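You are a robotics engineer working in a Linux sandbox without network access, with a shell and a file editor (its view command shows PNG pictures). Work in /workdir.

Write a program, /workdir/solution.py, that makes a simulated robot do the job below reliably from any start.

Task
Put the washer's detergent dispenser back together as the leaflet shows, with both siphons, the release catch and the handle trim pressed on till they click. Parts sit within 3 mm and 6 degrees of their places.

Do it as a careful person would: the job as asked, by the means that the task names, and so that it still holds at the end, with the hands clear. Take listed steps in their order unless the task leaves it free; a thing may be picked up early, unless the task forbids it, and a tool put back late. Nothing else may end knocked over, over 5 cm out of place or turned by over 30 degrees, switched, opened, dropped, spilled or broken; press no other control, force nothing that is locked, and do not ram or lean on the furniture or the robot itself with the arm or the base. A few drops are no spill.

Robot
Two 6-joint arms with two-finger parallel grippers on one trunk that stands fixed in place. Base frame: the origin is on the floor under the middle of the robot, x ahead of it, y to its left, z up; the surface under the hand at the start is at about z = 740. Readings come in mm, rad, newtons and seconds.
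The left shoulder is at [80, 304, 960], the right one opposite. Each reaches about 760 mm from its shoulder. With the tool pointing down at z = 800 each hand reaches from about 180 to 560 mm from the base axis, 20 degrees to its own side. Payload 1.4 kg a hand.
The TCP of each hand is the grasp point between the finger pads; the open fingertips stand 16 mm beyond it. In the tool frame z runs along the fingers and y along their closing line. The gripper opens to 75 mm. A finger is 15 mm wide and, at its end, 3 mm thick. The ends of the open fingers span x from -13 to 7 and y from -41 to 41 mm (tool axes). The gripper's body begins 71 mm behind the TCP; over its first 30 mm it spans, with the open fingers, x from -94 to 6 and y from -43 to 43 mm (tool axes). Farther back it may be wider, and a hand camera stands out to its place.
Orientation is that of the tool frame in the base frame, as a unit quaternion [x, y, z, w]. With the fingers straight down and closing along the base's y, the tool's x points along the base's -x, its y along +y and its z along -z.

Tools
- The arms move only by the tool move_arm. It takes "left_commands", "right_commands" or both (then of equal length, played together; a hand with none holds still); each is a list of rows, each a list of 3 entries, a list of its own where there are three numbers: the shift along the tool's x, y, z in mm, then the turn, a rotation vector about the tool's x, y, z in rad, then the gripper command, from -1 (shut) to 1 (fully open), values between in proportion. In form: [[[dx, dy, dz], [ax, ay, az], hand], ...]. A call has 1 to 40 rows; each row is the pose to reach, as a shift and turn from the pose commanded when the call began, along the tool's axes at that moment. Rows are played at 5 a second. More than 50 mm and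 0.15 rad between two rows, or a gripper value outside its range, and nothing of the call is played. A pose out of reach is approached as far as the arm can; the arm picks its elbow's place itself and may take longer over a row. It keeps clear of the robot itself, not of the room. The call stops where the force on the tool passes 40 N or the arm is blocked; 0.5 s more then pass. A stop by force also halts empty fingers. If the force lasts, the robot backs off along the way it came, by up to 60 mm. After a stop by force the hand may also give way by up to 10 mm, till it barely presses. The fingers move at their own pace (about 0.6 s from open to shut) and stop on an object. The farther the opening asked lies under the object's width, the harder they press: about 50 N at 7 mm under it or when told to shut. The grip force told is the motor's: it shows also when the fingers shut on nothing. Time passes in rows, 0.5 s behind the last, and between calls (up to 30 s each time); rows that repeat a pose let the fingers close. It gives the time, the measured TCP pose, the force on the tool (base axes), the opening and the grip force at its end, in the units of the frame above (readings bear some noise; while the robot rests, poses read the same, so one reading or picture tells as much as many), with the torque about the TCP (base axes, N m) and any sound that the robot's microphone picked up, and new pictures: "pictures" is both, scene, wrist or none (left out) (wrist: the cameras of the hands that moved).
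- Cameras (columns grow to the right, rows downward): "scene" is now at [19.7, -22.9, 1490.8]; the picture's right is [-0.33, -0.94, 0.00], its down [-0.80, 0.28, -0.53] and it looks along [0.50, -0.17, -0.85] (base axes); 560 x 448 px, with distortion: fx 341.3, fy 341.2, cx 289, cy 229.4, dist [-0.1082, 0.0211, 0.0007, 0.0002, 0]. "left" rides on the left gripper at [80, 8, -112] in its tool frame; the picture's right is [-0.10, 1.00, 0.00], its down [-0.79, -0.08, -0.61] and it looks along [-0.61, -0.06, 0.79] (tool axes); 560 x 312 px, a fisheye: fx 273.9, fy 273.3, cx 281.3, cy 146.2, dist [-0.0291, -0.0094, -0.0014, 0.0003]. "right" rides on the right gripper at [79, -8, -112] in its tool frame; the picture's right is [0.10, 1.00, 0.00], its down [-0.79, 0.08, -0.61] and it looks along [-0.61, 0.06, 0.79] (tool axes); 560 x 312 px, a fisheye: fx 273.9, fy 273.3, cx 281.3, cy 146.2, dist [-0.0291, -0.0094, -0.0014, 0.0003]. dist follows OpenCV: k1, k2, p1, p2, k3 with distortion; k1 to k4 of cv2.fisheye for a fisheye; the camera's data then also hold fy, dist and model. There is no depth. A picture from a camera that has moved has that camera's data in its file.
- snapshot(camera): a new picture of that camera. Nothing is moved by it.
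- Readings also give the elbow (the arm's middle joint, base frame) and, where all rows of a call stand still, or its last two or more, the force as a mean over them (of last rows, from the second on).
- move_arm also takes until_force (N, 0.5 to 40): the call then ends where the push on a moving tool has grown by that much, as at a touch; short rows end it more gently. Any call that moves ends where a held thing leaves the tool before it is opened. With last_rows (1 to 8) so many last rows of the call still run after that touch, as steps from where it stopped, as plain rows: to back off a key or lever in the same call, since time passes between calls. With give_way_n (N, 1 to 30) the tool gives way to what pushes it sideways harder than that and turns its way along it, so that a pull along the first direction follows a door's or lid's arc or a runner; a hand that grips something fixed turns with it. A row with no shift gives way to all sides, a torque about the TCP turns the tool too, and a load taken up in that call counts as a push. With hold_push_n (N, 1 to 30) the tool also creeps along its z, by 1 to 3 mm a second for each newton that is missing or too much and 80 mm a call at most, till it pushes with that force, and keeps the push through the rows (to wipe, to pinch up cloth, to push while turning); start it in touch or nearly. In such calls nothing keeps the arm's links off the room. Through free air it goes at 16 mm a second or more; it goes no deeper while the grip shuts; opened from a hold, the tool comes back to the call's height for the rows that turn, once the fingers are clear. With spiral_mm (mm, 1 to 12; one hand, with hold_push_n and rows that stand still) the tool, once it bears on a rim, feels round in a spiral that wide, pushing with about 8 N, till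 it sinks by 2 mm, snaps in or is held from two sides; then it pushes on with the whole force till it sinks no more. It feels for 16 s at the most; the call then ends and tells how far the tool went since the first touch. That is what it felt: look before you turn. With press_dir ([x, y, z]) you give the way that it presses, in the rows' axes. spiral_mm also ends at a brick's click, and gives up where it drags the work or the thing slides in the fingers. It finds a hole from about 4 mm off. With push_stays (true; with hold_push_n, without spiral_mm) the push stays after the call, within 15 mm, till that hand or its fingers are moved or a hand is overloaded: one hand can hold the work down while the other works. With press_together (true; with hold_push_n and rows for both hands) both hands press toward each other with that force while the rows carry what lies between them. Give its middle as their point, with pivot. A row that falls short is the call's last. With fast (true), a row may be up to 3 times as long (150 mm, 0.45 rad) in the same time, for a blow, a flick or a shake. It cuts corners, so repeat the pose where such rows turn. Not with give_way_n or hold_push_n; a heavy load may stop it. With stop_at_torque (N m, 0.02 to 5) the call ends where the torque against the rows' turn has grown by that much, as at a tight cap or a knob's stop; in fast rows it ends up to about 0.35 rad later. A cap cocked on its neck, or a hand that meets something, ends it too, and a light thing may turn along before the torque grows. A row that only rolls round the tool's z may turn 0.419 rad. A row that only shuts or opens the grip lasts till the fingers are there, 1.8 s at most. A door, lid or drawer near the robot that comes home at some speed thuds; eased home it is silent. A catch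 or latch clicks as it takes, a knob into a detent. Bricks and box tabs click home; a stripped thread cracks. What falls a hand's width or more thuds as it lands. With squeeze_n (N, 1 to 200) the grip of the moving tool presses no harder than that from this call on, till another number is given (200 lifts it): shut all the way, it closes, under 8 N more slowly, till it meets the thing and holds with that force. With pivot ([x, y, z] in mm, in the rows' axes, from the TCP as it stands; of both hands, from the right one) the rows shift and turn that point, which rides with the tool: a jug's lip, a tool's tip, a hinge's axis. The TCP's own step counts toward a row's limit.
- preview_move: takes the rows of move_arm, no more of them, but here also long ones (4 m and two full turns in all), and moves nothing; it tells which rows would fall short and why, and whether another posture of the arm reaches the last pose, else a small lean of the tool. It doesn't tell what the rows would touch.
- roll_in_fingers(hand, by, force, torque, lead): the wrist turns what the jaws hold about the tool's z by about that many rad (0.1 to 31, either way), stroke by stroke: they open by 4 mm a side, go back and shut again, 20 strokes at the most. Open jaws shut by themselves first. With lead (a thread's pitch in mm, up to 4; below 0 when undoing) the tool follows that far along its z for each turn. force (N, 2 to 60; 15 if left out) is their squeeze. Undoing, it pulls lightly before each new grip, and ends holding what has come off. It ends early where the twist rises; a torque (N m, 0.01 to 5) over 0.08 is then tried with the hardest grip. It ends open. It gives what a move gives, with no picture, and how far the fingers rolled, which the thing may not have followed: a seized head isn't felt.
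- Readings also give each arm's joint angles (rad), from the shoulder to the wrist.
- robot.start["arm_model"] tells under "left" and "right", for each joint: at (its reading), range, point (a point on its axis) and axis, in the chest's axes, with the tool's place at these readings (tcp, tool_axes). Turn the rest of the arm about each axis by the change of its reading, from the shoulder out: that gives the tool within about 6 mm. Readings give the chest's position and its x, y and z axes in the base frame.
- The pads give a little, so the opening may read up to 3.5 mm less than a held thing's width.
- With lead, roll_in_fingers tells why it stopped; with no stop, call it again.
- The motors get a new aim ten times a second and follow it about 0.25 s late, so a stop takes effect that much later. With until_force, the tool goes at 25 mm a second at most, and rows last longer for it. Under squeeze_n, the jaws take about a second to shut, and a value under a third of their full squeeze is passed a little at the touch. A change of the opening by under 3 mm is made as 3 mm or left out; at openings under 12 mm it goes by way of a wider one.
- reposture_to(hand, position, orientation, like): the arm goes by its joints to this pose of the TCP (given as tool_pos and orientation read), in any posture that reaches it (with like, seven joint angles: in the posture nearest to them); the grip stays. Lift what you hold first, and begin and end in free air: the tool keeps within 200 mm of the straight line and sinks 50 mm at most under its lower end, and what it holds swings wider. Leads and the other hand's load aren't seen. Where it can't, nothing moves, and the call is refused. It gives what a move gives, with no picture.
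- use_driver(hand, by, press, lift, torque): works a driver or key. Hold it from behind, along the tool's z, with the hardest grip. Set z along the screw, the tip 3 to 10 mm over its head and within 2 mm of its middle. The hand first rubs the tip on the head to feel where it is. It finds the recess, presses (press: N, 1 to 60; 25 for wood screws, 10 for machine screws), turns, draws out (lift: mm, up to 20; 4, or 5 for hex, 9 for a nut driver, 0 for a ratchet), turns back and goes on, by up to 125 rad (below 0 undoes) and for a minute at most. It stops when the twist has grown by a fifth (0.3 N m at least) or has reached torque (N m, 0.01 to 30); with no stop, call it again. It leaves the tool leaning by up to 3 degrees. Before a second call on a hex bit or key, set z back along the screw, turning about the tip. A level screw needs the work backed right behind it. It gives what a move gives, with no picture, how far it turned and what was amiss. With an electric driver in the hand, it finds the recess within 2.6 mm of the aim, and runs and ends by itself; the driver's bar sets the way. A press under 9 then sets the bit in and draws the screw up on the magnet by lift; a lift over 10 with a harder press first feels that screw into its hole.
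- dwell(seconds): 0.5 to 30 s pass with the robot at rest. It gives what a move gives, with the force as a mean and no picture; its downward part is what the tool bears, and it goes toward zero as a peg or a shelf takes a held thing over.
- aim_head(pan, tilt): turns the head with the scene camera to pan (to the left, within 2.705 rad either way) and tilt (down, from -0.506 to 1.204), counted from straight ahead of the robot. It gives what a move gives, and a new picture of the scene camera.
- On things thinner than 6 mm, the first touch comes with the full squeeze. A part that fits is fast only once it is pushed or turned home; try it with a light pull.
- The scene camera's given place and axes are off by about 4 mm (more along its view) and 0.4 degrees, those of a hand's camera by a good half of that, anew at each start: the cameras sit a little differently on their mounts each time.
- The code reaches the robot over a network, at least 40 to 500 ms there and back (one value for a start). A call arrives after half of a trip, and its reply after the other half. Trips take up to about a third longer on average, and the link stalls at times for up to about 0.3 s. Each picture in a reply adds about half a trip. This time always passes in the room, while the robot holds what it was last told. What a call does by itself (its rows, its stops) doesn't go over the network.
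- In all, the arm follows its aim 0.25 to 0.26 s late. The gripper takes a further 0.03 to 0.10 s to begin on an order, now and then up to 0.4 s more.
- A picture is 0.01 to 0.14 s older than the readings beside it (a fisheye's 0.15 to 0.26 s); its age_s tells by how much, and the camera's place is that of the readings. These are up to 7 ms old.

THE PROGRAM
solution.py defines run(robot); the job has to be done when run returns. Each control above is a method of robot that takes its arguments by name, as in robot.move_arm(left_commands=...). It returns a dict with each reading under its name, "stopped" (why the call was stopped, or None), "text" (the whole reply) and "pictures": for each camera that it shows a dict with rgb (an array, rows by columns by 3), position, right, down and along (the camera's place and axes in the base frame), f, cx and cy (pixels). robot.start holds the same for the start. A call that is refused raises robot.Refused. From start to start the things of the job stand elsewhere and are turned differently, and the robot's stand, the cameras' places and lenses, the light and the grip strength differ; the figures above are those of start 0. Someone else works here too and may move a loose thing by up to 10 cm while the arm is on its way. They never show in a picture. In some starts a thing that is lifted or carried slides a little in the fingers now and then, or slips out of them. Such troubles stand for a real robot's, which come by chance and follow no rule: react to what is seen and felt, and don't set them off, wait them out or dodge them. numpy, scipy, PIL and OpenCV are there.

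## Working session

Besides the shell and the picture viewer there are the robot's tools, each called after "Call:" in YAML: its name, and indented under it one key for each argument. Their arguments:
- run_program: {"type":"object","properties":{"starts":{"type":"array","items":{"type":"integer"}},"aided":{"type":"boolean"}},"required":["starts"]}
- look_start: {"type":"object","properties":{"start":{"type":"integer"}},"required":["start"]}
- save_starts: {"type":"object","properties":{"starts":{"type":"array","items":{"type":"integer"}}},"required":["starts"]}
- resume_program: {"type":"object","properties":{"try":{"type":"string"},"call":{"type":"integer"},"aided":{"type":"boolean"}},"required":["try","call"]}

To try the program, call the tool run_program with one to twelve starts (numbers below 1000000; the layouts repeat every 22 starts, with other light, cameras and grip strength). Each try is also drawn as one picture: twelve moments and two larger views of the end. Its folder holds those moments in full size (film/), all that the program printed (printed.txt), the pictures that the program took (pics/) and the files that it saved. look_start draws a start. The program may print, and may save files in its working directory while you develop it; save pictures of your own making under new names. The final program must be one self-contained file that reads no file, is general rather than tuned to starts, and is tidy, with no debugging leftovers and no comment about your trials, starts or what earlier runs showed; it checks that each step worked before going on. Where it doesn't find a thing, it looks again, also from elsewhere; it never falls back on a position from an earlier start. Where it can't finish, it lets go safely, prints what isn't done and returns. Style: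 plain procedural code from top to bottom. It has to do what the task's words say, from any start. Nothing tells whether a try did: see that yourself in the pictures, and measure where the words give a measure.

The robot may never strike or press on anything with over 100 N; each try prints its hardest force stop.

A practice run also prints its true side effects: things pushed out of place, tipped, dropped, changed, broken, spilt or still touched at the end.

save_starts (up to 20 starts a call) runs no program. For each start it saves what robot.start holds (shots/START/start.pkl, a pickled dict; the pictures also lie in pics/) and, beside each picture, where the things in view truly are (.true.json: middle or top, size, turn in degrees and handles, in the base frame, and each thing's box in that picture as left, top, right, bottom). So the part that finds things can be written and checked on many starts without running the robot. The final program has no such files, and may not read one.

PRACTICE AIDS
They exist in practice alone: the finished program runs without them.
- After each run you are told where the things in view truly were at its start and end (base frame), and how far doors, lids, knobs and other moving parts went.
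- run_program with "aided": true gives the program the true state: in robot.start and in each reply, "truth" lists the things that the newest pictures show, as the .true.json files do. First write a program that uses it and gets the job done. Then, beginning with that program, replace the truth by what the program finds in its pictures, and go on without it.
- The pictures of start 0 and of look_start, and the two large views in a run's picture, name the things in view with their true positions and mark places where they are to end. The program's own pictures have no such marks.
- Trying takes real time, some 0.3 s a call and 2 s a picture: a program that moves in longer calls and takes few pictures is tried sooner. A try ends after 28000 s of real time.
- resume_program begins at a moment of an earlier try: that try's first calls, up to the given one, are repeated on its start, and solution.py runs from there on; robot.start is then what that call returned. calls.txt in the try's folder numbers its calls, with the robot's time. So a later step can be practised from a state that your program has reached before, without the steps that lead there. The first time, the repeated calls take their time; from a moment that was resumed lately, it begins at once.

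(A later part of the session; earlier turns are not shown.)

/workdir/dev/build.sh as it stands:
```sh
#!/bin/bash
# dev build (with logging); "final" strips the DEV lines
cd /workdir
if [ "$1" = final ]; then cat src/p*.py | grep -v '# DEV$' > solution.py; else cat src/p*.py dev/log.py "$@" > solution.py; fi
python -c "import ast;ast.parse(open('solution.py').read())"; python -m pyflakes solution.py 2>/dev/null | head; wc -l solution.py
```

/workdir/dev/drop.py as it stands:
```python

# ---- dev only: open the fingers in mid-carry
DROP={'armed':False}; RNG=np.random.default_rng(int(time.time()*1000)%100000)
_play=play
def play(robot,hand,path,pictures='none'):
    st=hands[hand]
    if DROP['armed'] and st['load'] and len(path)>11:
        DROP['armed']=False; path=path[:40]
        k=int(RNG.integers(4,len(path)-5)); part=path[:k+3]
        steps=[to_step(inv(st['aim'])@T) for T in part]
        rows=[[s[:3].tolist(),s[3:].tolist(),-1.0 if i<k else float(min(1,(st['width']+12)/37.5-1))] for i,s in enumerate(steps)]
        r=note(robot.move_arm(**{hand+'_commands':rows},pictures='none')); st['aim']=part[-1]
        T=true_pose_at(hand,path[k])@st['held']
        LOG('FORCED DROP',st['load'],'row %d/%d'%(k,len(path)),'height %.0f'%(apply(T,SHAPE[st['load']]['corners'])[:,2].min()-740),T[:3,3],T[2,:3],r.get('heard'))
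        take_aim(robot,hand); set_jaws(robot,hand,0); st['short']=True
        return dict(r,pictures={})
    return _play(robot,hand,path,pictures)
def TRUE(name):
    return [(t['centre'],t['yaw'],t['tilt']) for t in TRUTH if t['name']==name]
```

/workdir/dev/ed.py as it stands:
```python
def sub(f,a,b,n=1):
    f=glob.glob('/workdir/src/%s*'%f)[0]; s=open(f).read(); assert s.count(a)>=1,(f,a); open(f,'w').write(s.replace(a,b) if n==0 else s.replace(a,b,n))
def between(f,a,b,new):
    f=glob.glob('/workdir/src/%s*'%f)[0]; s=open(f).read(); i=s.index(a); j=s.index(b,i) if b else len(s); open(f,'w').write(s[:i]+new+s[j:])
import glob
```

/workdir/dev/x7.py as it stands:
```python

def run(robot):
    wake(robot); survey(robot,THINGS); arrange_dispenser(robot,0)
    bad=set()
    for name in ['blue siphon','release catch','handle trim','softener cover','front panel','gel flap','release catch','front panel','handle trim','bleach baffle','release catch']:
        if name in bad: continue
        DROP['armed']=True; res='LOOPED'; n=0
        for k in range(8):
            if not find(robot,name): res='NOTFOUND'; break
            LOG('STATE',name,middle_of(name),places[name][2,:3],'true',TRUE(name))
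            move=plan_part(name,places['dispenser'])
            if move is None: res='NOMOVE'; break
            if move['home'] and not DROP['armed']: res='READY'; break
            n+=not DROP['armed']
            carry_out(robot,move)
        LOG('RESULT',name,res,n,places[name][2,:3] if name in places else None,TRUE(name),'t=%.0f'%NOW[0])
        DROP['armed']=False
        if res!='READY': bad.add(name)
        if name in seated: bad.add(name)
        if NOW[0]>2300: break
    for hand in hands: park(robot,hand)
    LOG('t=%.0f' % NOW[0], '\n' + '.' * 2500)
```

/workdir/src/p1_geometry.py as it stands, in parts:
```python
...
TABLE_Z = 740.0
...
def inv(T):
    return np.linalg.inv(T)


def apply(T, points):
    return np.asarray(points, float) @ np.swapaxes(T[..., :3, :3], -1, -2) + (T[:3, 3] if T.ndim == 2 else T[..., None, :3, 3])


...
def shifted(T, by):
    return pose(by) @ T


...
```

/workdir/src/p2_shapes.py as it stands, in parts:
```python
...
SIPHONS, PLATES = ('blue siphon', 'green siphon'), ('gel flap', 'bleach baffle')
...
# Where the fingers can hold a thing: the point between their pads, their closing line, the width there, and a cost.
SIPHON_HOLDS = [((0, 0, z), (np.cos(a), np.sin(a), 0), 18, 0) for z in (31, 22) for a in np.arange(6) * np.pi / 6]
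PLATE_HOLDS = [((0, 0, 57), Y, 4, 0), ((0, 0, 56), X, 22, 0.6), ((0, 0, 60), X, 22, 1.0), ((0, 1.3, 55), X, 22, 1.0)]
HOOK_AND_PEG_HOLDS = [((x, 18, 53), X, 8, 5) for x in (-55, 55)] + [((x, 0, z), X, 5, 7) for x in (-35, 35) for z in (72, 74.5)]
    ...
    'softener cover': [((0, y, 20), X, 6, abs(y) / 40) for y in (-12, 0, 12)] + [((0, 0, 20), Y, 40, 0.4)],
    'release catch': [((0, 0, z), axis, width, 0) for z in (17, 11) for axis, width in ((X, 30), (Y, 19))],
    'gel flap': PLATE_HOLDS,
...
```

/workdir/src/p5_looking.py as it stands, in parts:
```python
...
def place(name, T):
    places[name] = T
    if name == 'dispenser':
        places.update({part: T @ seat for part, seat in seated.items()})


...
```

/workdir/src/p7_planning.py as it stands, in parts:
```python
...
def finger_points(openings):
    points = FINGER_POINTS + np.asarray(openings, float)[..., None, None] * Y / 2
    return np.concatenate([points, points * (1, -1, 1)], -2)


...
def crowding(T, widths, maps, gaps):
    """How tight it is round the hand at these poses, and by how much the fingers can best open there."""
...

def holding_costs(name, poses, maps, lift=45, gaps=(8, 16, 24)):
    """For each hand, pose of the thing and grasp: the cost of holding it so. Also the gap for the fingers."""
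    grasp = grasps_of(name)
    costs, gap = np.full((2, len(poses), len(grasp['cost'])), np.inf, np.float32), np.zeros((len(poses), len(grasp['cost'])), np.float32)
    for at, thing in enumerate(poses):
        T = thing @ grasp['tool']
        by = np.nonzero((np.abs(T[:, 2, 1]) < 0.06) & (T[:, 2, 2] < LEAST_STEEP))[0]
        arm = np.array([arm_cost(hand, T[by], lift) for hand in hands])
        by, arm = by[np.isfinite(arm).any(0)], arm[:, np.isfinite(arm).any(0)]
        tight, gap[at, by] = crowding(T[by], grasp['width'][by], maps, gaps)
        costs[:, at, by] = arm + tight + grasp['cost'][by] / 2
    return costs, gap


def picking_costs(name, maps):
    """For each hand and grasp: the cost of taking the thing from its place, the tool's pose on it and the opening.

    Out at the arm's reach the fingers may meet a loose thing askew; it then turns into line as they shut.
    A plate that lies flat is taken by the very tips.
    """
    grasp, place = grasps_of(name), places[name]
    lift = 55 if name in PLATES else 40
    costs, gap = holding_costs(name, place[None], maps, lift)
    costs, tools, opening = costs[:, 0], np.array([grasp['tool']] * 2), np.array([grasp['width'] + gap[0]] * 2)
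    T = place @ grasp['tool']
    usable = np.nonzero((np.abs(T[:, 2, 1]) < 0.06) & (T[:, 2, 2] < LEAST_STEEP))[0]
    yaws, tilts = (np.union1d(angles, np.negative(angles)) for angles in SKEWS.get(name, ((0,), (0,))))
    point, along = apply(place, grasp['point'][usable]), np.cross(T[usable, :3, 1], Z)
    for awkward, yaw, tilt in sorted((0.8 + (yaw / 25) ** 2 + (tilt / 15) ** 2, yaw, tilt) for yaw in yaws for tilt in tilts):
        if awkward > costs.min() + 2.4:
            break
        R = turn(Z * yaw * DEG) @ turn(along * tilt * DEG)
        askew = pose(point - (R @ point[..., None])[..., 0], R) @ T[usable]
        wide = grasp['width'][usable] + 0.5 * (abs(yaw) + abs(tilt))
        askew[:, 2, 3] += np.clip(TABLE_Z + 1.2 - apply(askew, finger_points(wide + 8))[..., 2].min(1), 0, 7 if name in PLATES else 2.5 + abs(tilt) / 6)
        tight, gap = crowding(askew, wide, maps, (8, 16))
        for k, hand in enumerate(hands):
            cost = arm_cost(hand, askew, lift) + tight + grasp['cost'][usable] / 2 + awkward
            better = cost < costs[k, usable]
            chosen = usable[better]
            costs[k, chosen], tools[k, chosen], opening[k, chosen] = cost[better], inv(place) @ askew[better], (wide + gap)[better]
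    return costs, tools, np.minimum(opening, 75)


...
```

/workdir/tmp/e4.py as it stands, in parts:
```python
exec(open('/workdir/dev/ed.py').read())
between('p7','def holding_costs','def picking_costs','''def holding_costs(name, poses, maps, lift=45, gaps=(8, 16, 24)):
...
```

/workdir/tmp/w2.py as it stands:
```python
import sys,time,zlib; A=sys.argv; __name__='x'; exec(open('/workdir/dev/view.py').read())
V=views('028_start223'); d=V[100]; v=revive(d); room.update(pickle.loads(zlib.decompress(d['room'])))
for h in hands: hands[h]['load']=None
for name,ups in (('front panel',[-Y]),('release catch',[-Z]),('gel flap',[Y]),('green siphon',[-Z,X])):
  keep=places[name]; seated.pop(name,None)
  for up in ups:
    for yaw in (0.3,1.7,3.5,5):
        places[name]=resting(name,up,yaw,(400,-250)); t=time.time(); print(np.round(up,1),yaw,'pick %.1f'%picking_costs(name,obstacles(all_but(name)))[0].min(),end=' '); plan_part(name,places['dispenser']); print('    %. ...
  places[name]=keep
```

```bash
cd /workdir && python - <<'E'
exec(open('dev/ed.py').read())
sub('p2',", ((0, 1.3, 55), X, 22, 1.0)]","]")
sub('p2',"for a in np.arange(6) * np.pi / 6]\n","for a in np.arange(6) * np.pi / 6] + [((0, 0, 4), Y, 18, 0)]\n")
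sub('p2',"for z in (17, 11) for axis","for z in (17, 11, 5) for axis")
sub('p7','''def holding_costs(''','''def off_the_table(T, widths, most):
    """These poses of the tool, raised by so much at most to keep its fingertips off the table."""
    return shifted(T, Z * np.clip(TABLE_Z + 1.2 - apply(T, finger_points(widths + 8))[..., 2].min(1), 0, most)[:, None])


def holding_costs(''')
sub('p7',"""        tight, gap[at, by] = crowding(T[by], grasp['width'][by], maps, gaps)
""","""        T = off_the_table(T[by], grasp['width'][by], 7) if name in PLATES else T[by]
        tight, gap[at, by] = crowding(T, grasp['width'][by], maps, gaps)
""")
sub('p7',"""        askew[:, 2, 3] += np.clip(TABLE_Z + 1.2 - apply(askew, finger_points(wide + 8))[..., 2].min(1), 0, 7 if name in PLATES else 2.5 + abs(tilt) / 6)
""","""        askew = off_the_table(askew, wide, 7 if name in PLATES else 2.5 + abs(tilt) / 6)
""")
sub('p7',"""    costs, gap = holding_costs(name, place[None], maps, lift)
    costs, tools, opening = costs[:, 0], np.array([grasp['tool']] * 2), np.array([grasp['width'] + gap[0]] * 2)
""","""    costs, opening = np.full((2, len(grasp['cost'])), np.inf), np.zeros((2, len(grasp['cost'])))
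    tools = np.array([grasp['tool']] * 2)
""")
sub('p7',"""    for awkward, yaw, tilt in sorted((0.8 + (yaw / 25) ** 2 + (tilt / 15) ** 2, yaw, tilt) for yaw in yaws for tilt in tilts):
""","""    skews = [(0.8 * bool(yaw or tilt) + (yaw / 25) ** 2 + (tilt / 15) ** 2, yaw, tilt) for yaw in yaws for tilt in tilts]
    for awkward, yaw, tilt in sorted(skews):
""")
sub('p7',"""        tight, gap = crowding(askew, wide, maps, (8, 16))
""","""        tight, gap = crowding(askew, wide, maps, (8, 16) if awkward else (8, 16, 24))
""")
E
sed -n '/^def picking_costs/,/^def seats_of/p' src/p7*; git -C /workdir status 2>/dev/null | head -1
```

```text
def picking_costs(name, maps):
    """For each hand and grasp: the cost of taking the thing from its place, the tool's pose on it and the opening.

    Out at the arm's reach the fingers may meet a loose thing askew; it then turns into line as they shut.
    A plate that lies flat is taken by the very tips.
    """
    grasp, place = grasps_of(name), places[name]
    lift = 55 if name in PLATES else 40
    costs, opening = np.full((2, len(grasp['cost'])), np.inf), np.zeros((2, len(grasp['cost'])))
    tools = np.array([grasp['tool']] * 2)
    T = place @ grasp['tool']
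    usable = np.nonzero((np.abs(T[:, 2, 1]) < 0.06) & (T[:, 2, 2] < LEAST_STEEP))[0]
    yaws, tilts = (np.union1d(angles, np.negative(angles)) for angles in SKEWS.get(name, ((0,), (0,))))
    point, along = apply(place, grasp['point'][usable]), np.cross(T[usable, :3, 1], Z)
    skews = [(0.8 * bool(yaw or tilt) + (yaw / 25) ** 2 + (tilt / 15) ** 2, yaw, tilt) for yaw in yaws for tilt in tilts]
    for awkward, yaw, tilt in sorted(skews):
        if awkward > costs.min() + 2.4:
            break
        R = turn(Z * yaw * DEG) @ turn(along * tilt * DEG)
        askew = pose(point - (R @ point[..., None])[..., 0], R) @ T[usable]
        wide = grasp['width'][usable] + 0.5 * (abs(yaw) + abs(tilt))
        askew = off_the_table(askew, wide, 7 if name in PLATES else 2.5 + abs(tilt) / 6)
        tight, gap = crowding(askew, wide, maps, (8, 16) if awkward else (8, 16, 24))
        for k, hand in enumerate(hands):
            cost = arm_cost(hand, askew, lift) + tight + grasp['cost'][usable] / 2 + awkward
            better = cost < costs[k, usable]
            chosen = usable[better]
            costs[k, chosen], tools[k, chosen], opening[k, chosen] = cost[better], inv(place) @ askew[better], (wide + gap)[better]
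    return costs, tools, np.minimum(opening, 75)


def seats_of(name):
```

```bash
cd /workdir && python - <<'E'
exec(open('dev/ed.py').read())
sub('p7',"""    costs, opening = np.full((2, len(grasp['cost'])), np.inf), np.zeros((2, len(grasp['cost'])))
    tools = np.array([grasp['tool']] * 2)
""","""    costs, gap = holding_costs(name, place[None], maps, lift)
    costs, tools, opening = costs[:, 0], np.array([grasp['tool']] * 2), np.array([grasp['width'] + gap[0]] * 2)
""")
sub('p7',"""    skews = [(0.8 * bool(yaw or tilt) + (yaw / 25) ** 2 + (tilt / 15) ** 2, yaw, tilt) for yaw in yaws for tilt in tilts]
    for awkward, yaw, tilt in sorted(skews):
""","""    for awkward, yaw, tilt in sorted((0.8 + (yaw / 25) ** 2 + (tilt / 15) ** 2, yaw, tilt) for yaw in yaws for tilt in tilts):
""")
sub('p7',"(8, 16) if awkward else (8, 16, 24))","(8, 16))")
# the pose of a plate's grasp includes the rise that keeps the tips off the table
sub('p7',"""    costs, tools, opening = costs[:, 0], np.array([grasp['tool']] * 2), np.array([grasp['width'] + gap[0]] * 2)
    T = place @ grasp['tool']
""","""    T = place @ grasp['tool']
    tools = inv(place) @ off_the_table(T, grasp['width'], 7 * (name in PLATES))
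    costs, tools, opening = costs[:, 0], np.array([tools] * 2), np.array([grasp['width'] + gap[0]] * 2)
""")
sub('p7',"""        T = off_the_table(T[by], grasp['width'][by], 7) if name in PLATES else T[by]
""","""        T = off_the_table(T[by], grasp['width'][by], 7) if name in PLATES else T[by]
""")
E
timeout 550 python tmp/w2.py | cut -c1-170
```

```text
[-0. -1. -0.] 0.3 pick 3.8 plan front panel 10.5 right w5+24 lean 29->-60 skew 0 roll 98->-92 m 0.35 0.44 to [ 430. -488.] up [0. 0. 1.] yaw -90 gap 24
    5.9s[-0. -1. -0.] 1.7 pick 3.8 plan front panel 10.1 right w5+24 lean 39->-50 skew 0 roll 7->-53 m 0.31 0.45 to [ 388. -489.] up [0. 0. 1.] yaw -120 gap 24
    5.0s[-0. -1. -0.] 3.5 pick 3.5 plan front panel 10.3 right w5+24 lean -29->60 skew 0 roll 53->47 m 0.44 0.63 to [ 472. -399.] up [0. 0. 1.] yaw -60 gap 24
    4.8s[-0. -1. -0.] 5 pick 3.5 plan front panel 17.8 right w5+24 lean 0->26 skew 0 roll -1->101 m 0.77 0.30 to [ 493. -419.] up [ 0. -1.  0.] yaw -120 gap 24
    4.8s[-0. -0. -1.] 0.3 pick 0.0 plan release catch 9.6 right w30+24 lean -40->50 skew 0 roll 52->83 m 0.54 0.60 to [ 520. -439.] up [ 0. -1.  0.] yaw -179 gap 24
    4.5s[-0. -0. -1.] 1.7 pick 0.0 plan release catch 9.3 right w19+24 lean -39->50 skew 0 roll 61->-62 m 0.74 0.46 to [ 330. -410.] up [1. 0. 0.] yaw -60 gap 24
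    4.4s[-0. -0. -1.] 3.5 pick 0.0 plan release catch 9.6 right w30+24 lean -40->50 skew 0 roll 49->92 m 0.49 0.45 to [ 475. -394.] up [0. 1. 0.] yaw 179 gap 24
    4.6s[-0. -0. -1.] 5 pick 0.0 plan release catch 9.3 right w19+24 lean -40->50 skew 0 roll 52->14 m 0.56 0.65 to [ 465. -400.] up [-1.  0.  0.] yaw 59 gap 24
    4.7s[0. 1. 0.] 0.3 pick 0.3 plan gel flap 5.3 right w22+24 lean -29->60 skew 0 roll 55->24 m 0.65 0.44 to [ 385. -495.] up [0. 0. 1.] yaw 120 gap 24
    3.4s[0. 1. 0.] 1.7 pick 0.3 plan gel flap 6.3 right w22+24 lean -19->70 skew 0 roll 0->26 m 0.24 0.53 to [ 430. -450.] up [0. 0. 1.] yaw 120 gap 24
    3.3s[0. 1. 0.] 3.5 pick 0.4 plan gel flap 8.5 right w22+24 lean 0->0 skew 0 roll 74->-17 m 0.76 0.32 to [ 552. -450.] up [0. 1. 0.] yaw 89 gap 24
    3.6s[0. 1. 0.] 5 pick 0.4 plan gel flap 5.0 right w22+24 lean 39->-50 skew 0 roll -9->-97 m 0.35 0.35 to [ 385. -495.] up [0. 0. 1.] yaw 90 gap 24
    3.5s[-0. -0. -1.] 0.3 pick 0.0 plan green siphon 10.5 right w18+24 lean 0->0 skew 0 roll 74->-12 m 0.77 0.76 to [ 295. -360.] up [ 0.  0. -1.] yaw 180 gap 24
    5.3s[-0. -0. -1.] 1.7 pick 0.0 plan green siphon 9.3 right w18+24 lean -39->50 skew 0 roll 61->110 m 0.69 0.14 to [ 520. -298.] up [1. 0. 0.] yaw 180 gap 24
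    5.3s[-0. -0. -1.] 3.5 pick 0.0 plan green siphon 10.5 right w18+24 lean 20->20 skew 0 roll -12->-32 m 0.85 0.52 to [340. 135.] up [ 0.  0. -1.] yaw 0 gap 24
    5.1s[-0. -0. -1.] 5 pick 0.0 plan green siphon 10.5 right w18+24 lean 20->20 skew 0 roll -101->-32 m 0.28 0.52 to [340. 135.] up [ 0.  0. -1.] yaw 0 gap 24
    5.0s[1. 0. 0.] 0.3 pick 0.0 plan green siphon 4.9 right w18+24 lean 49->-39 skew 0 roll -8->78 m 0.25 0.68 to [ 430. -405.] up [0. 0. 1.] yaw -30 gap 24
    4.5s[1. 0. 0.] 1.7 pick 0.0 plan green siphon 6.0 right w18+23 lean 49->-39 skew 14 roll -96->79 m 0.37 0.67 to [ 430. -405.] up [0. 0. 1.] yaw -30 gap 24
    4.6s[1. 0. 0.] 3.5 pick 0.0 plan green siphon 6.2 right w18+24 lean 0->0 skew 0 roll -10->95 m 0.86 0.40 to [ 529. -435.] up [1. 0. 0.] yaw 149 gap 24
    4.8s[1. 0. 0.] 5 pick 0.0 plan green siphon 6.2 right w18+24 lean 0->0 skew 0 roll 76->30 m 0.72 0.73 to [ 439. -510.] up [1. 0. 0.] yaw 30 gap 24
    4.7s
```

```bash
cd /workdir && dev/build.sh dev/drop.py dev/x7.py
```

```text
1944 solution.py
```

Call:
run_program:
  starts: [243,244,245,246,247,248,250,255,256,257]
  aided: true

```text
start 243: the program ran to its end; ended at 1107 s after 269 calls; force stops 0; side effects: none; picture: runs/029_start243/film.png
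truly, at the start (base frame, mm): detergent dispenser middle [655.0, 49.0, 768.0], turned -85.0 degrees; gel flap middle [526.0, 383.0, 779.0], turned -81.0 degrees; bleach baffle middle [541.0, 284.0, 779.0], turned -81.0 degrees; softener cover middle [610.0, -133.0, 753.0], turned 107.0 degrees; front panel middle [672.0, 364.0, 781.0], turned -161.0 degrees; blue siphon middle [459.0, 174.0, 749.0], turned 150.0 degrees; green siphon middle [499.0, -248.0, 749.0], turned -127.0 degrees; release catch middle [484.0, 32.0, 751.0], turned 166.0 degrees; handle trim middle [382.0, 71.0, 747.0], turned 121.0 degrees; slotted rest middle [573.0, 340.0, 750.0], turned -81.0 degrees; drying mat middle [645.0, 48.0, 741.0], turned -85.0 degrees
truly, at the end (base frame, mm): detergent dispenser middle [402.0, 156.0, 765.0], turned -159.0 degrees; gel flap middle [565.0, 186.0, 770.0], turned -145.0 degrees; bleach baffle middle [345.0, 448.0, 773.0], turned -180.0 degrees; softener cover middle [570.0, -71.0, 756.0], turned 131.0 degrees; front panel middle [627.0, 237.0, 757.0], turned -157.0 degrees; blue siphon middle [433.0, 492.0, 757.0], turned -30.0 degrees; green siphon middle [499.0, -248.0, 749.0], turned -127.0 degrees; release catch middle [457.0, 121.0, 755.0], turned -129.0 degrees; handle trim middle [379.0, 314.0, 747.0], turned -141.0 degrees
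................................................................................................................................................................................................................................................................................................................................................................................................................................................................................................................................................................................................................................................................................................................................................................................................................................................................................................................................................................................................................................................................................................................................................................................................................................................................................................................................................................................................................................................................................................................................................................................................................................................................................................................................................................................................................................................................................................................................................................................................................................................................................................................................................................................................................................................................................................................................................................................................................................................................................................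...................................................................................................

start 244: the program ran to its end; ended at 1134 s after 280 calls; force stops 0; side effects: none; picture: runs/029_start244/film.png
truly, at the start (base frame, mm): detergent dispenser middle [430.0, -264.0, 767.0], turned -92.0 degrees; gel flap middle [455.0, 29.0, 779.0], turned -84.0 degrees; bleach baffle middle [466.0, -71.0, 779.0], turned -84.0 degrees; softener cover middle [380.0, -391.0, 753.0], turned 95.0 degrees; front panel middle [656.0, 53.0, 776.0], turned -70.0 degrees; blue siphon middle [375.0, -112.0, 749.0], turned 23.0 degrees; green siphon middle [610.0, -553.0, 749.0], turned -177.0 degrees; release catch middle [429.0, -456.0, 751.0], turned -166.0 degrees; handle trim middle [381.0, -530.0, 747.0], turned 93.0 degrees; drying mat middle [574.0, -283.0, 741.0], turned -93.0 degrees
truly, at the end (base frame, mm): detergent dispenser middle [327.0, -445.0, 765.0], turned -134.0 degrees; gel flap middle [507.0, -48.0, 748.0], turned -3.0 degrees; bleach baffle middle [338.0, -46.0, 773.0], turned -29.0 degrees; softener cover middle [262.0, -454.0, 791.0], turned 64.0 degrees; front panel middle [405.0, -44.0, 757.0], turned -63.0 degrees; blue siphon middle [343.0, 90.0, 757.0], turned -121.0 degrees; green siphon middle [610.0, -553.0, 749.0], turned -177.0 degrees; release catch middle [315.0, -441.0, 755.0], turned -35.0 degrees; handle trim middle [249.0, -393.0, 797.0], turned 41.0 degrees
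................................................................................................................................................................................................................................................................................................................................................................................................................................................................................................................................................................................................................................................................................................................................................................................................................................................................................................................................................................................................................................................................................................................................................................................................................................................................................................................................................................................................................................................................................................................................................................................................................................................................................................................................................................................................................................................................................................................................................................................................................................................................................................................................................................................................................................................................................................................................................................................................................................................................................................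...................................................................................................

start 245: the program ran to its end; ended at 1315 s after 308 calls; force stops 0; side effects: none; picture: runs/029_start245/film.png
truly, at the start (base frame, mm): detergent dispenser middle [607.0, -45.0, 768.0], turned -87.0 degrees; gel flap middle [485.0, 254.0, 779.0], turned -103.0 degrees; bleach baffle middle [462.0, 156.0, 779.0], turned -103.0 degrees; softener cover middle [528.0, -300.0, 753.0], turned -162.0 degrees; front panel middle [556.0, 314.0, 781.0], turned 65.0 degrees; blue siphon middle [402.0, -3.0, 749.0], turned -168.0 degrees; green siphon middle [462.0, -192.0, 749.0], turned 49.0 degrees; release catch middle [391.0, -265.0, 751.0], turned -23.0 degrees; handle trim middle [699.0, -233.0, 747.0], turned -66.0 degrees; drying mat middle [597.0, -45.0, 741.0], turned -87.0 degrees; slotted rest middle [513.0, 196.0, 750.0], turned -103.0 degrees
truly, at the end (base frame, mm): 
...............................................................................................................................................................................................................................................................................................................................................................................................................................................................................................................................................................................................................................................................................................................................................................................................................................................................................................................................................................................................................................................................................................................................................................................................................................................................................................................................................................................................................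....................................................................................................................................................................................................................................................................................................................................................................................................................................................................................................................................................................................................................................................................................................................................................................................................................................................................................................................................................................................................................................................................................................................................................................................

start 246: the program ran to its end; ended at 1766 s after 495 calls; force stops 1, the hardest at 40 N; side effects: none; picture: runs/029_start246/film.png
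truly, at the start (base frame, mm): detergent dispenser middle [582.0, -5.0, 768.0], turned -84.0 degrees; gel flap middle [433.0, 278.0, 779.0], turned -82.0 degrees; bleach baffle middle [447.0, 178.0, 779.0], turned -82.0 degrees; softener cover middle [639.0, -288.0, 753.0], turned 117.0 degrees; front panel middle [597.0, 282.0, 780.0], turned 24.0 degrees; blue siphon middle [436.0, -276.0, 749.0], turned -160.0 degrees; green siphon middle [511.0, -207.0, 749.0], turned 104.0 degrees; release catch middle [402.0, 85.0, 751.0], turned 24.0 degrees; handle trim middle [407.0, -167.0, 747.0], turned -101.0 degrees; slotted rest middle [480.0, 233.0, 750.0], turned -82.0 degrees; drying mat middle [572.0, -6.0, 741.0], turned -84.0 degrees
truly, at the end (base frame, mm): detergent dispenser middle [371.0, -46.0, 767.0], turned -18.0 degrees; gel flap middle [345.0, 20.0, 792.0], turned -19.0 degrees; bleach baffle middle [302.0, 131.0, 773.0], turned 150.0 degrees; softener cover middle [521.0, -89.0, 756.0], turned 143.0 degrees; front panel middle [345.0, -182.0, 754.0], turned -16.0 degrees; blue siphon middle [344.0, -360.0, 757.0], turned -83.0 degrees; green siphon middle [511.0, -207.0, 749.0], turned 104.0 degrees; release catch middle [367.0, 162.0, 751.0], turned 7.0 degrees; handle trim middle [334.0, -144.0, 763.0], turned 162.0 degrees; slotted rest middle [457.0, 226.0, 750.0], turned -95.0 degrees
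................................................................................................................................................................................................................................................................................................................................................................................................................................................................................................................................................................................................................................................................................................................................................................................................................................................................................................................................................................................................................................................................................................................................................................................................................................................................................................................................................................................................................................................................................................................................................................................................................................................................................................................................................................................................................................................................................................................................................................................................................................................................................................................................................................................................................................................................................................................................................................................................................................................................................................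...................................................................................................

start 247: the program crashed; ended at 627 s after 156 calls; force stops 0; side effects: none; picture: runs/029_start247/film.png
truly, at the start (base frame, mm): detergent dispenser middle [564.0, 111.0, 768.0], turned -89.0 degrees; gel flap middle [420.0, 458.0, 779.0], turned -101.0 degrees; bleach baffle middle [401.0, 360.0, 779.0], turned -101.0 degrees; softener cover middle [461.0, -171.0, 753.0], turned -9.0 degrees; front panel middle [555.0, 360.0, 781.0], turned -176.0 degrees; blue siphon middle [571.0, -73.0, 749.0], turned -57.0 degrees; green siphon middle [410.0, 42.0, 749.0], turned 95.0 degrees; release catch middle [493.0, -45.0, 751.0], turned 32.0 degrees; handle trim middle [665.0, -159.0, 747.0], turned 30.0 degrees; slotted rest middle [450.0, 401.0, 750.0], turned -101.0 degrees; drying mat middle [554.0, 111.0, 741.0], turned -89.0 degrees
truly, at the end (base frame, mm): detergent dispenser middle [296.0, 386.0, 787.0], turned -116.0 degrees; gel flap middle [420.0, 458.0, 779.0], turned -101.0 degrees; bleach baffle middle [404.0, 359.0, 779.0], turned -101.0 degrees; softener cover middle [461.0, -171.0, 753.0], turned -9.0 degrees; front panel middle [555.0, 360.0, 781.0], turned -176.0 degrees; blue siphon middle [299.0, 322.0, 759.0], turned 131.0 degrees; green siphon middle [294.0, -226.0, 757.0], turned -62.0 degrees; release catch middle [390.0, 396.0, 804.0], turned 64.0 degrees; handle trim middle [665.0, -159.0, 747.0], turned 30.0 degrees; slotted rest middle [450.0, 401.0, 750.0], turned -101.0 degrees
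 [ 0.1  0.1 -0.2] hand 29.2 [ 0.1 -0.   0.3][ 0.  0. -0.]
#63 #64   press 5 [1.8 1.4 6.2] [ 0.3 -0.4 -0.3] False
  press 8 [ 1.2 -0.2  8.2] [-2.2  2.5 -0.9] False
  press 10 [2.  1.7 9.8] [-0.3 -0.4 -1.3] False
  press 12 [-2.5 -1.3 11.6] [ 1.8  1.2 -1.8] False
  press 15 [ 0.3 -0.9 14.4] [-2.3  0.8 -2.9] False
  press 18 [ 0.4  1.3 16.3] [-0.4 -1.4 -3.4] False
   >> heard: snap [-0.8 -0.4 18. ] t=537
  press 20 [-0.8 -0.4 18. ] [-3.3  1.  -4.4] True
  home? release catch 0.89 [-0.1 -0.2  0. ][ 0.   0.  -0.9]
#65 SEATED release catch clicked True t=543
inspect release catch left 0.90 [441.   16.7 797.1] [-0.  0.  1.]
#66 STATE release catch [441.   16.7 797.1] [-0.  0.  1.] true [([440.0, 19.0, 794.0], 20.0, 1)]
plan release catch 1.8 left w30+24 lean 10->10 skew 0 roll -30->-31 m 0.55 0.55 to SEAT up [-0.  0.  1.] yaw -69 gap 9
  pick 0.98 [ 2.7  3.1 45.6][-0.5 -0.4  1.1] anchor [ 2.4  0.7 -0.1]
#67   pick 0.92 [ 5.6 -1.8 25.7][0.5 0.6 0.3] anchor [ 2.4  1.7 -0.5]
#68   pick 0.87 [-1.6 -0.2 -0.7][0.2 0.1 0.3] anchor [ 1.7  1.3 -0.5]
#69   shut 29.1 [-1.7 -0.  -1.3][-0.  -0.2 -0. ]
    slid? 0.90 0.90 [np.int64(48), np.int64(48)] [-0.4 -0.   0.3][ 0.1 -0.1 -0.1]
  lifted 0.90 29.1 [-1.8 -0.  -1.4][ 0.  -0.3 -0. ]
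#70   ins 0.28 0.92 [-1.5  2.  27.2] [ 0.1  0.2 -0. ] hand 29.1 [-0.1 -0.1 -0.2][ 0.  -0.1 -0. ]
#71 FORCED DROP release catch row 16/32 height 202 [375.7 358.9 942.6] [ 0.  -0.1  1. ] None
room dispenser 0.50 None
#72 room dispenser 0.50 None
#73 room dispenser 0.50 None
#74 room dispenser 0.50 None
#75 room dispenser 0.50 None
#76 room dispenser 0.50 None
#77 PUT BACK release catch
Traceback (most recent call last):
  File "solution.py", line 1937, in run
    carry_out(robot,move)
    ~~~~~~~~~^^^^^^^^^^^^
  File "solution.py", line 1801, in carry_out
    put_down(robot, hand, *plan_laying_by(hand))
                           ~~~~~~~~~~~~~~^^^^^^
  File "solution.py", line 1209, in plan_laying_by
    poses, costs = free_poses(state['load'], room_to_take_plates())
                   ~~~~~~~~~~^^^^^^^^^^^^^^^^^^^^^^^^^^^^^^^^^^^^^^
  File "solution.py", line 1157, in free_poses
    ups = [up for up in RESTS[name] if up[2] > places[name][2, 2] - 0.3]
                                               ~~~~~~^^^^^^
KeyError: 'release catch'

start 248: the program ran to its end; ended at 1008 s after 278 calls; force stops 0; side effects: none; picture: runs/029_start248/film.png
truly, at the start (base frame, mm): detergent dispenser middle [353.0, -256.0, 767.0], turned -178.0 degrees; gel flap middle [483.0, 100.0, 779.0], turned -95.0 degrees; bleach baffle middle [475.0, 0.0, 779.0], turned -95.0 degrees; softener cover middle [619.0, -668.0, 753.0], turned -111.0 degrees; front panel middle [621.0, 105.0, 776.0], turned 125.0 degrees; blue siphon middle [538.0, -403.0, 749.0], turned -151.0 degrees; green siphon middle [465.0, -426.0, 749.0], turned 145.0 degrees; release catch middle [421.0, -555.0, 751.0], turned 116.0 degrees; handle trim middle [631.0, -319.0, 750.0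], turned -90.0 degrees; drying mat middle [519.0, -233.0, 741.0], turned -90.0 degrees
truly, at the end (base frame, mm): detergent dispenser middle [369.0, -163.0, 767.0], turned -21.0 degrees; gel flap middle [386.0, -2.0, 773.0], turned -120.0 degrees; bleach baffle middle [442.0, 16.0, 746.0], turned 165.0 degrees; softener cover middle [508.0, -555.0, 753.0], turned -134.0 degrees; front panel middle [343.0, -449.0, 776.0], turned -30.0 degrees; blue siphon middle [279.0, 4.0, 749.0], turned 110.0 degrees; green siphon middle [423.0, -481.0, 749.0], turned -128.0 degrees; release catch middle [360.0, -217.0, 756.0], turned -120.0 degrees; handle trim middle [460.0, -307.0, 751.0], turned -116.0 degrees
.................................................................................................................................................................................................................................................................................................................................................................................................................................................................................................................................................................................................................................................................................................................................................................................................................................................................................................................................................................................................................................................................................................................................................................................................................................................................................................................................................................................................................................................................................................................................................................................................................................................................................................................................................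..................................................................................................................................................................................................................................................................................................................................................................................................................................................................................................................................................................................................................................................................................................................................................................................................................................................

start 250: the program ran to its end; ended at 1445 s after 338 calls; force stops 0; side effects: none; picture: runs/029_start250/film.png
truly, at the start (base frame, mm): detergent dispenser middle [567.0, 33.0, 768.0], turned -97.0 degrees; gel flap middle [427.0, 368.0, 779.0], turned -119.0 degrees; bleach baffle middle [378.0, 281.0, 779.0], turned -119.0 degrees; softener cover middle [320.0, -190.0, 753.0], turned -114.0 degrees; front panel middle [490.0, 378.0, 782.0], turned -109.0 degrees; blue siphon middle [560.0, -231.0, 749.0], turned 8.0 degrees; green siphon middle [488.0, -316.0, 749.0], turned 115.0 degrees; release catch middle [397.0, 50.0, 751.0], turned -164.0 degrees; handle trim middle [538.0, -137.0, 747.0], turned 167.0 degrees; slotted rest middle [438.0, 305.0, 750.0], turned -119.0 degrees; drying mat middle [557.0, 34.0, 741.0], turned -97.0 degrees
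truly, at the end (base frame, mm): detergent dispenser middle [368.0, 5.0, 767.0], turned -159.0 degrees; gel flap middle [488.0, 84.0, 745.0], turned 105.0 degrees; bleach baffle middle [342.0, 17.0, 805.0], turned -155.0 degrees; softener cover middle [369.0, -86.0, 805.0], turned -3.0 degrees; front panel middle [497.0, 270.0, 760.0], turned -122.0 degrees; blue siphon middle [342.0, -315.0, 757.0], turned 61.0 degrees; green siphon middle [488.0, -316.0, 749.0], turned 115.0 degrees; release catch middle [387.0, -495.0, 751.0], turned -180.0 degrees; handle trim middle [420.0, 26.0, 801.0], turned -175.0 degrees; slotted rest middle [437.0, 305.0, 750.0], turned -119.0 degrees
.............................................................................................................................................................................................................................................................................................................................................................................................................................................................................................................................................................................................................................................................................................................................................................................................................................................................................................................................................................................................................................................................................................................................................................................................................................................................................................................................................................................................................................................................................................................................................................................................................................................................................................................................................................................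......................................................................................................................................................................................................................................................................................................................................................................................................................................................................................................................................................................................................................................................................................................................................................................................................................

start 255: the program ran to its end; ended at 1684 s after 444 calls; force stops 1, the hardest at 40 N; side effects: none; picture: runs/029_start255/film.png
truly, at the start (base frame, mm): detergent dispenser middle [596.0, -6.0, 768.0], turned -94.0 degrees; gel flap middle [527.0, 332.0, 779.0], turned -106.0 degrees; bleach baffle middle [499.0, 236.0, 779.0], turned -106.0 degrees; softener cover middle [631.0, -357.0, 753.0], turned -173.0 degrees; front panel middle [394.0, 241.0, 779.0], turned 20.0 degrees; blue siphon middle [382.0, -48.0, 749.0], turned -155.0 degrees; green siphon middle [448.0, -259.0, 749.0], turned 47.0 degrees; release catch middle [694.0, -168.0, 751.0], turned -152.0 degrees; handle trim middle [342.0, -97.0, 747.0], turned -11.0 degrees; slotted rest middle [551.0, 272.0, 750.0], turned -106.0 degrees; drying mat middle [586.0, -6.0, 741.0], turned -94.0 degrees
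truly, at the end (base frame, mm): detergent dispenser middle [419.0, 53.0, 767.0], turned -172.0 degrees; gel flap middle [340.0, -132.0, 773.0], turned -150.0 degrees; bleach baffle middle [415.0, 58.0, 806.0], turned -156.0 degrees; softener cover middle [608.0, -293.0, 753.0], turned -178.0 degrees; front panel middle [387.0, 447.0, 776.0], turned 180.0 degrees; blue siphon middle [330.0, -399.0, 757.0], turned -77.0 degrees; green siphon middle [448.0, -259.0, 749.0], turned 47.0 degrees; release catch middle [342.0, -223.0, 751.0], turned -90.0 degrees; handle trim middle [394.0, -15.0, 798.0], turned -2.0 degrees
...........................................................................................................................................................................................................................................................................................................................................................................................................................................................................................................................................................................................................................................................................................................................................................................................................................................................................................................................................................................................................................................................................................................................................................................................................................................................................................................................................................................................................................................................................................................................................................................................................................................................................................................................................................................................................................................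........................................................................................................................................................................................................................................................................................................................................................................................................................................................................................................................................................................................................................................................................................................................................................

start 256: the program ran to its end; ended at 977 s after 286 calls; force stops 0; side effects: none; picture: runs/029_start256/film.png
truly, at the start (base frame, mm): detergent dispenser middle [542.0, 242.0, 768.0], turned -88.0 degrees; gel flap middle [528.0, 570.0, 779.0], turned -124.0 degrees; bleach baffle middle [472.0, 487.0, 779.0], turned -124.0 degrees; softener cover middle [654.0, 10.0, 753.0], turned 53.0 degrees; front panel middle [307.0, 285.0, 776.0], turned -81.0 degrees; blue siphon middle [549.0, -13.0, 749.0], turned -159.0 degrees; green siphon middle [337.0, -99.0, 749.0], turned 13.0 degrees; release catch middle [711.0, -89.0, 751.0], turned 67.0 degrees; handle trim middle [477.0, 64.0, 747.0], turned 134.0 degrees; drying mat middle [532.0, 242.0, 741.0], turned -88.0 degrees; slotted rest middle [533.0, 506.0, 750.0], turned -124.0 degrees
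truly, at the end (base frame, mm): detergent dispenser middle [461.0, 280.0, 768.0], turned 0.0 degrees; gel flap middle [461.0, 407.0, 746.0], turned -141.0 degrees; bleach baffle middle [525.0, 321.0, 809.0], turned -179.0 degrees; softener cover middle [390.0, 4.0, 753.0], turned 56.0 degrees; front panel middle [355.0, 169.0, 776.0], turned -55.0 degrees; blue siphon middle [458.0, 28.0, 749.0], turned 23.0 degrees; green siphon middle [337.0, -99.0, 749.0], turned 13.0 degrees; release catch middle [712.0, -88.0, 751.0], turned 69.0 degrees; handle trim middle [457.0, 177.0, 750.0], turned 180.0 degrees; slotted rest middle [533.0, 506.0, 750.0], turned -124.0 degrees
.....................................................................................................................................................................................................................................................................................................................................................................................................................................................................................................................................................................................................................................................................................................................................................................................................................................................................................................................................................................................................................................................................................................................................................................................................................................................................................................................................................................................................................................................................................................................................................................................................................................................................................................................................................................................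..............................................................................................................................................................................................................................................................................................................................................................................................................................................................................................................................................................................................................................................................................................................................................................................................................

start 257: the program ran to its end; ended at 1412 s after 358 calls; force stops 0; side effects: none; picture: runs/029_start257/film.png
truly, at the start (base frame, mm): detergent dispenser middle [557.0, -8.0, 768.0], turned -94.0 degrees; gel flap middle [480.0, 361.0, 779.0], turned -112.0 degrees; bleach baffle middle [442.0, 268.0, 779.0], turned -112.0 degrees; softener cover middle [566.0, -413.0, 753.0], turned -58.0 degrees; front panel middle [566.0, 216.0, 781.0], turned 162.0 degrees; blue siphon middle [373.0, -158.0, 749.0], turned 33.0 degrees; green siphon middle [462.0, -312.0, 749.0], turned -51.0 degrees; release catch middle [712.0, -226.0, 751.0], turned -63.0 degrees; handle trim middle [504.0, -228.0, 747.0], turned -22.0 degrees; drying mat middle [547.0, -8.0, 741.0], turned -94.0 degrees; slotted rest middle [498.0, 299.0, 750.0], turned -112.0 degrees
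truly, at the end (base frame, mm): detergent dispenser middle [371.0, 3.0, 767.0], turned -159.0 degrees; gel flap middle [299.0, 268.0, 773.0], turned -180.0 degrees; bleach baffle middle [301.0, 181.0, 773.0], turned 0.0 degrees; softener cover middle [489.0, -149.0, 755.0], turned -10.0 degrees; front panel middle [421.0, 11.0, 821.0], turned -167.0 degrees; blue siphon middle [298.0, -223.0, 757.0], turned 88.0 degrees; green siphon middle [462.0, -312.0, 749.0], turned -51.0 degrees; release catch middle [437.0, -109.0, 753.0], turned -180.0 degrees; handle trim middle [426.0, 12.0, 800.0], turned 14.0 degrees; slotted rest middle [498.0, 299.0, 750.0], turned -112.0 degrees
..............................................................................................................................................................................................................................................................................................................................................................................................................................................................................................................................................................................................................................................................................................................................................................................................................................................................................................................................................................................................................................................................................................................................................................................................................................................................................................................................................................................................................................................................................................................................................................................................................................................................................................................................................................................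.....................................................................................................................................................................................................................................................................................................................................................................................................................................................................................................................................................................................................................................................................................................................................................................................................................
```

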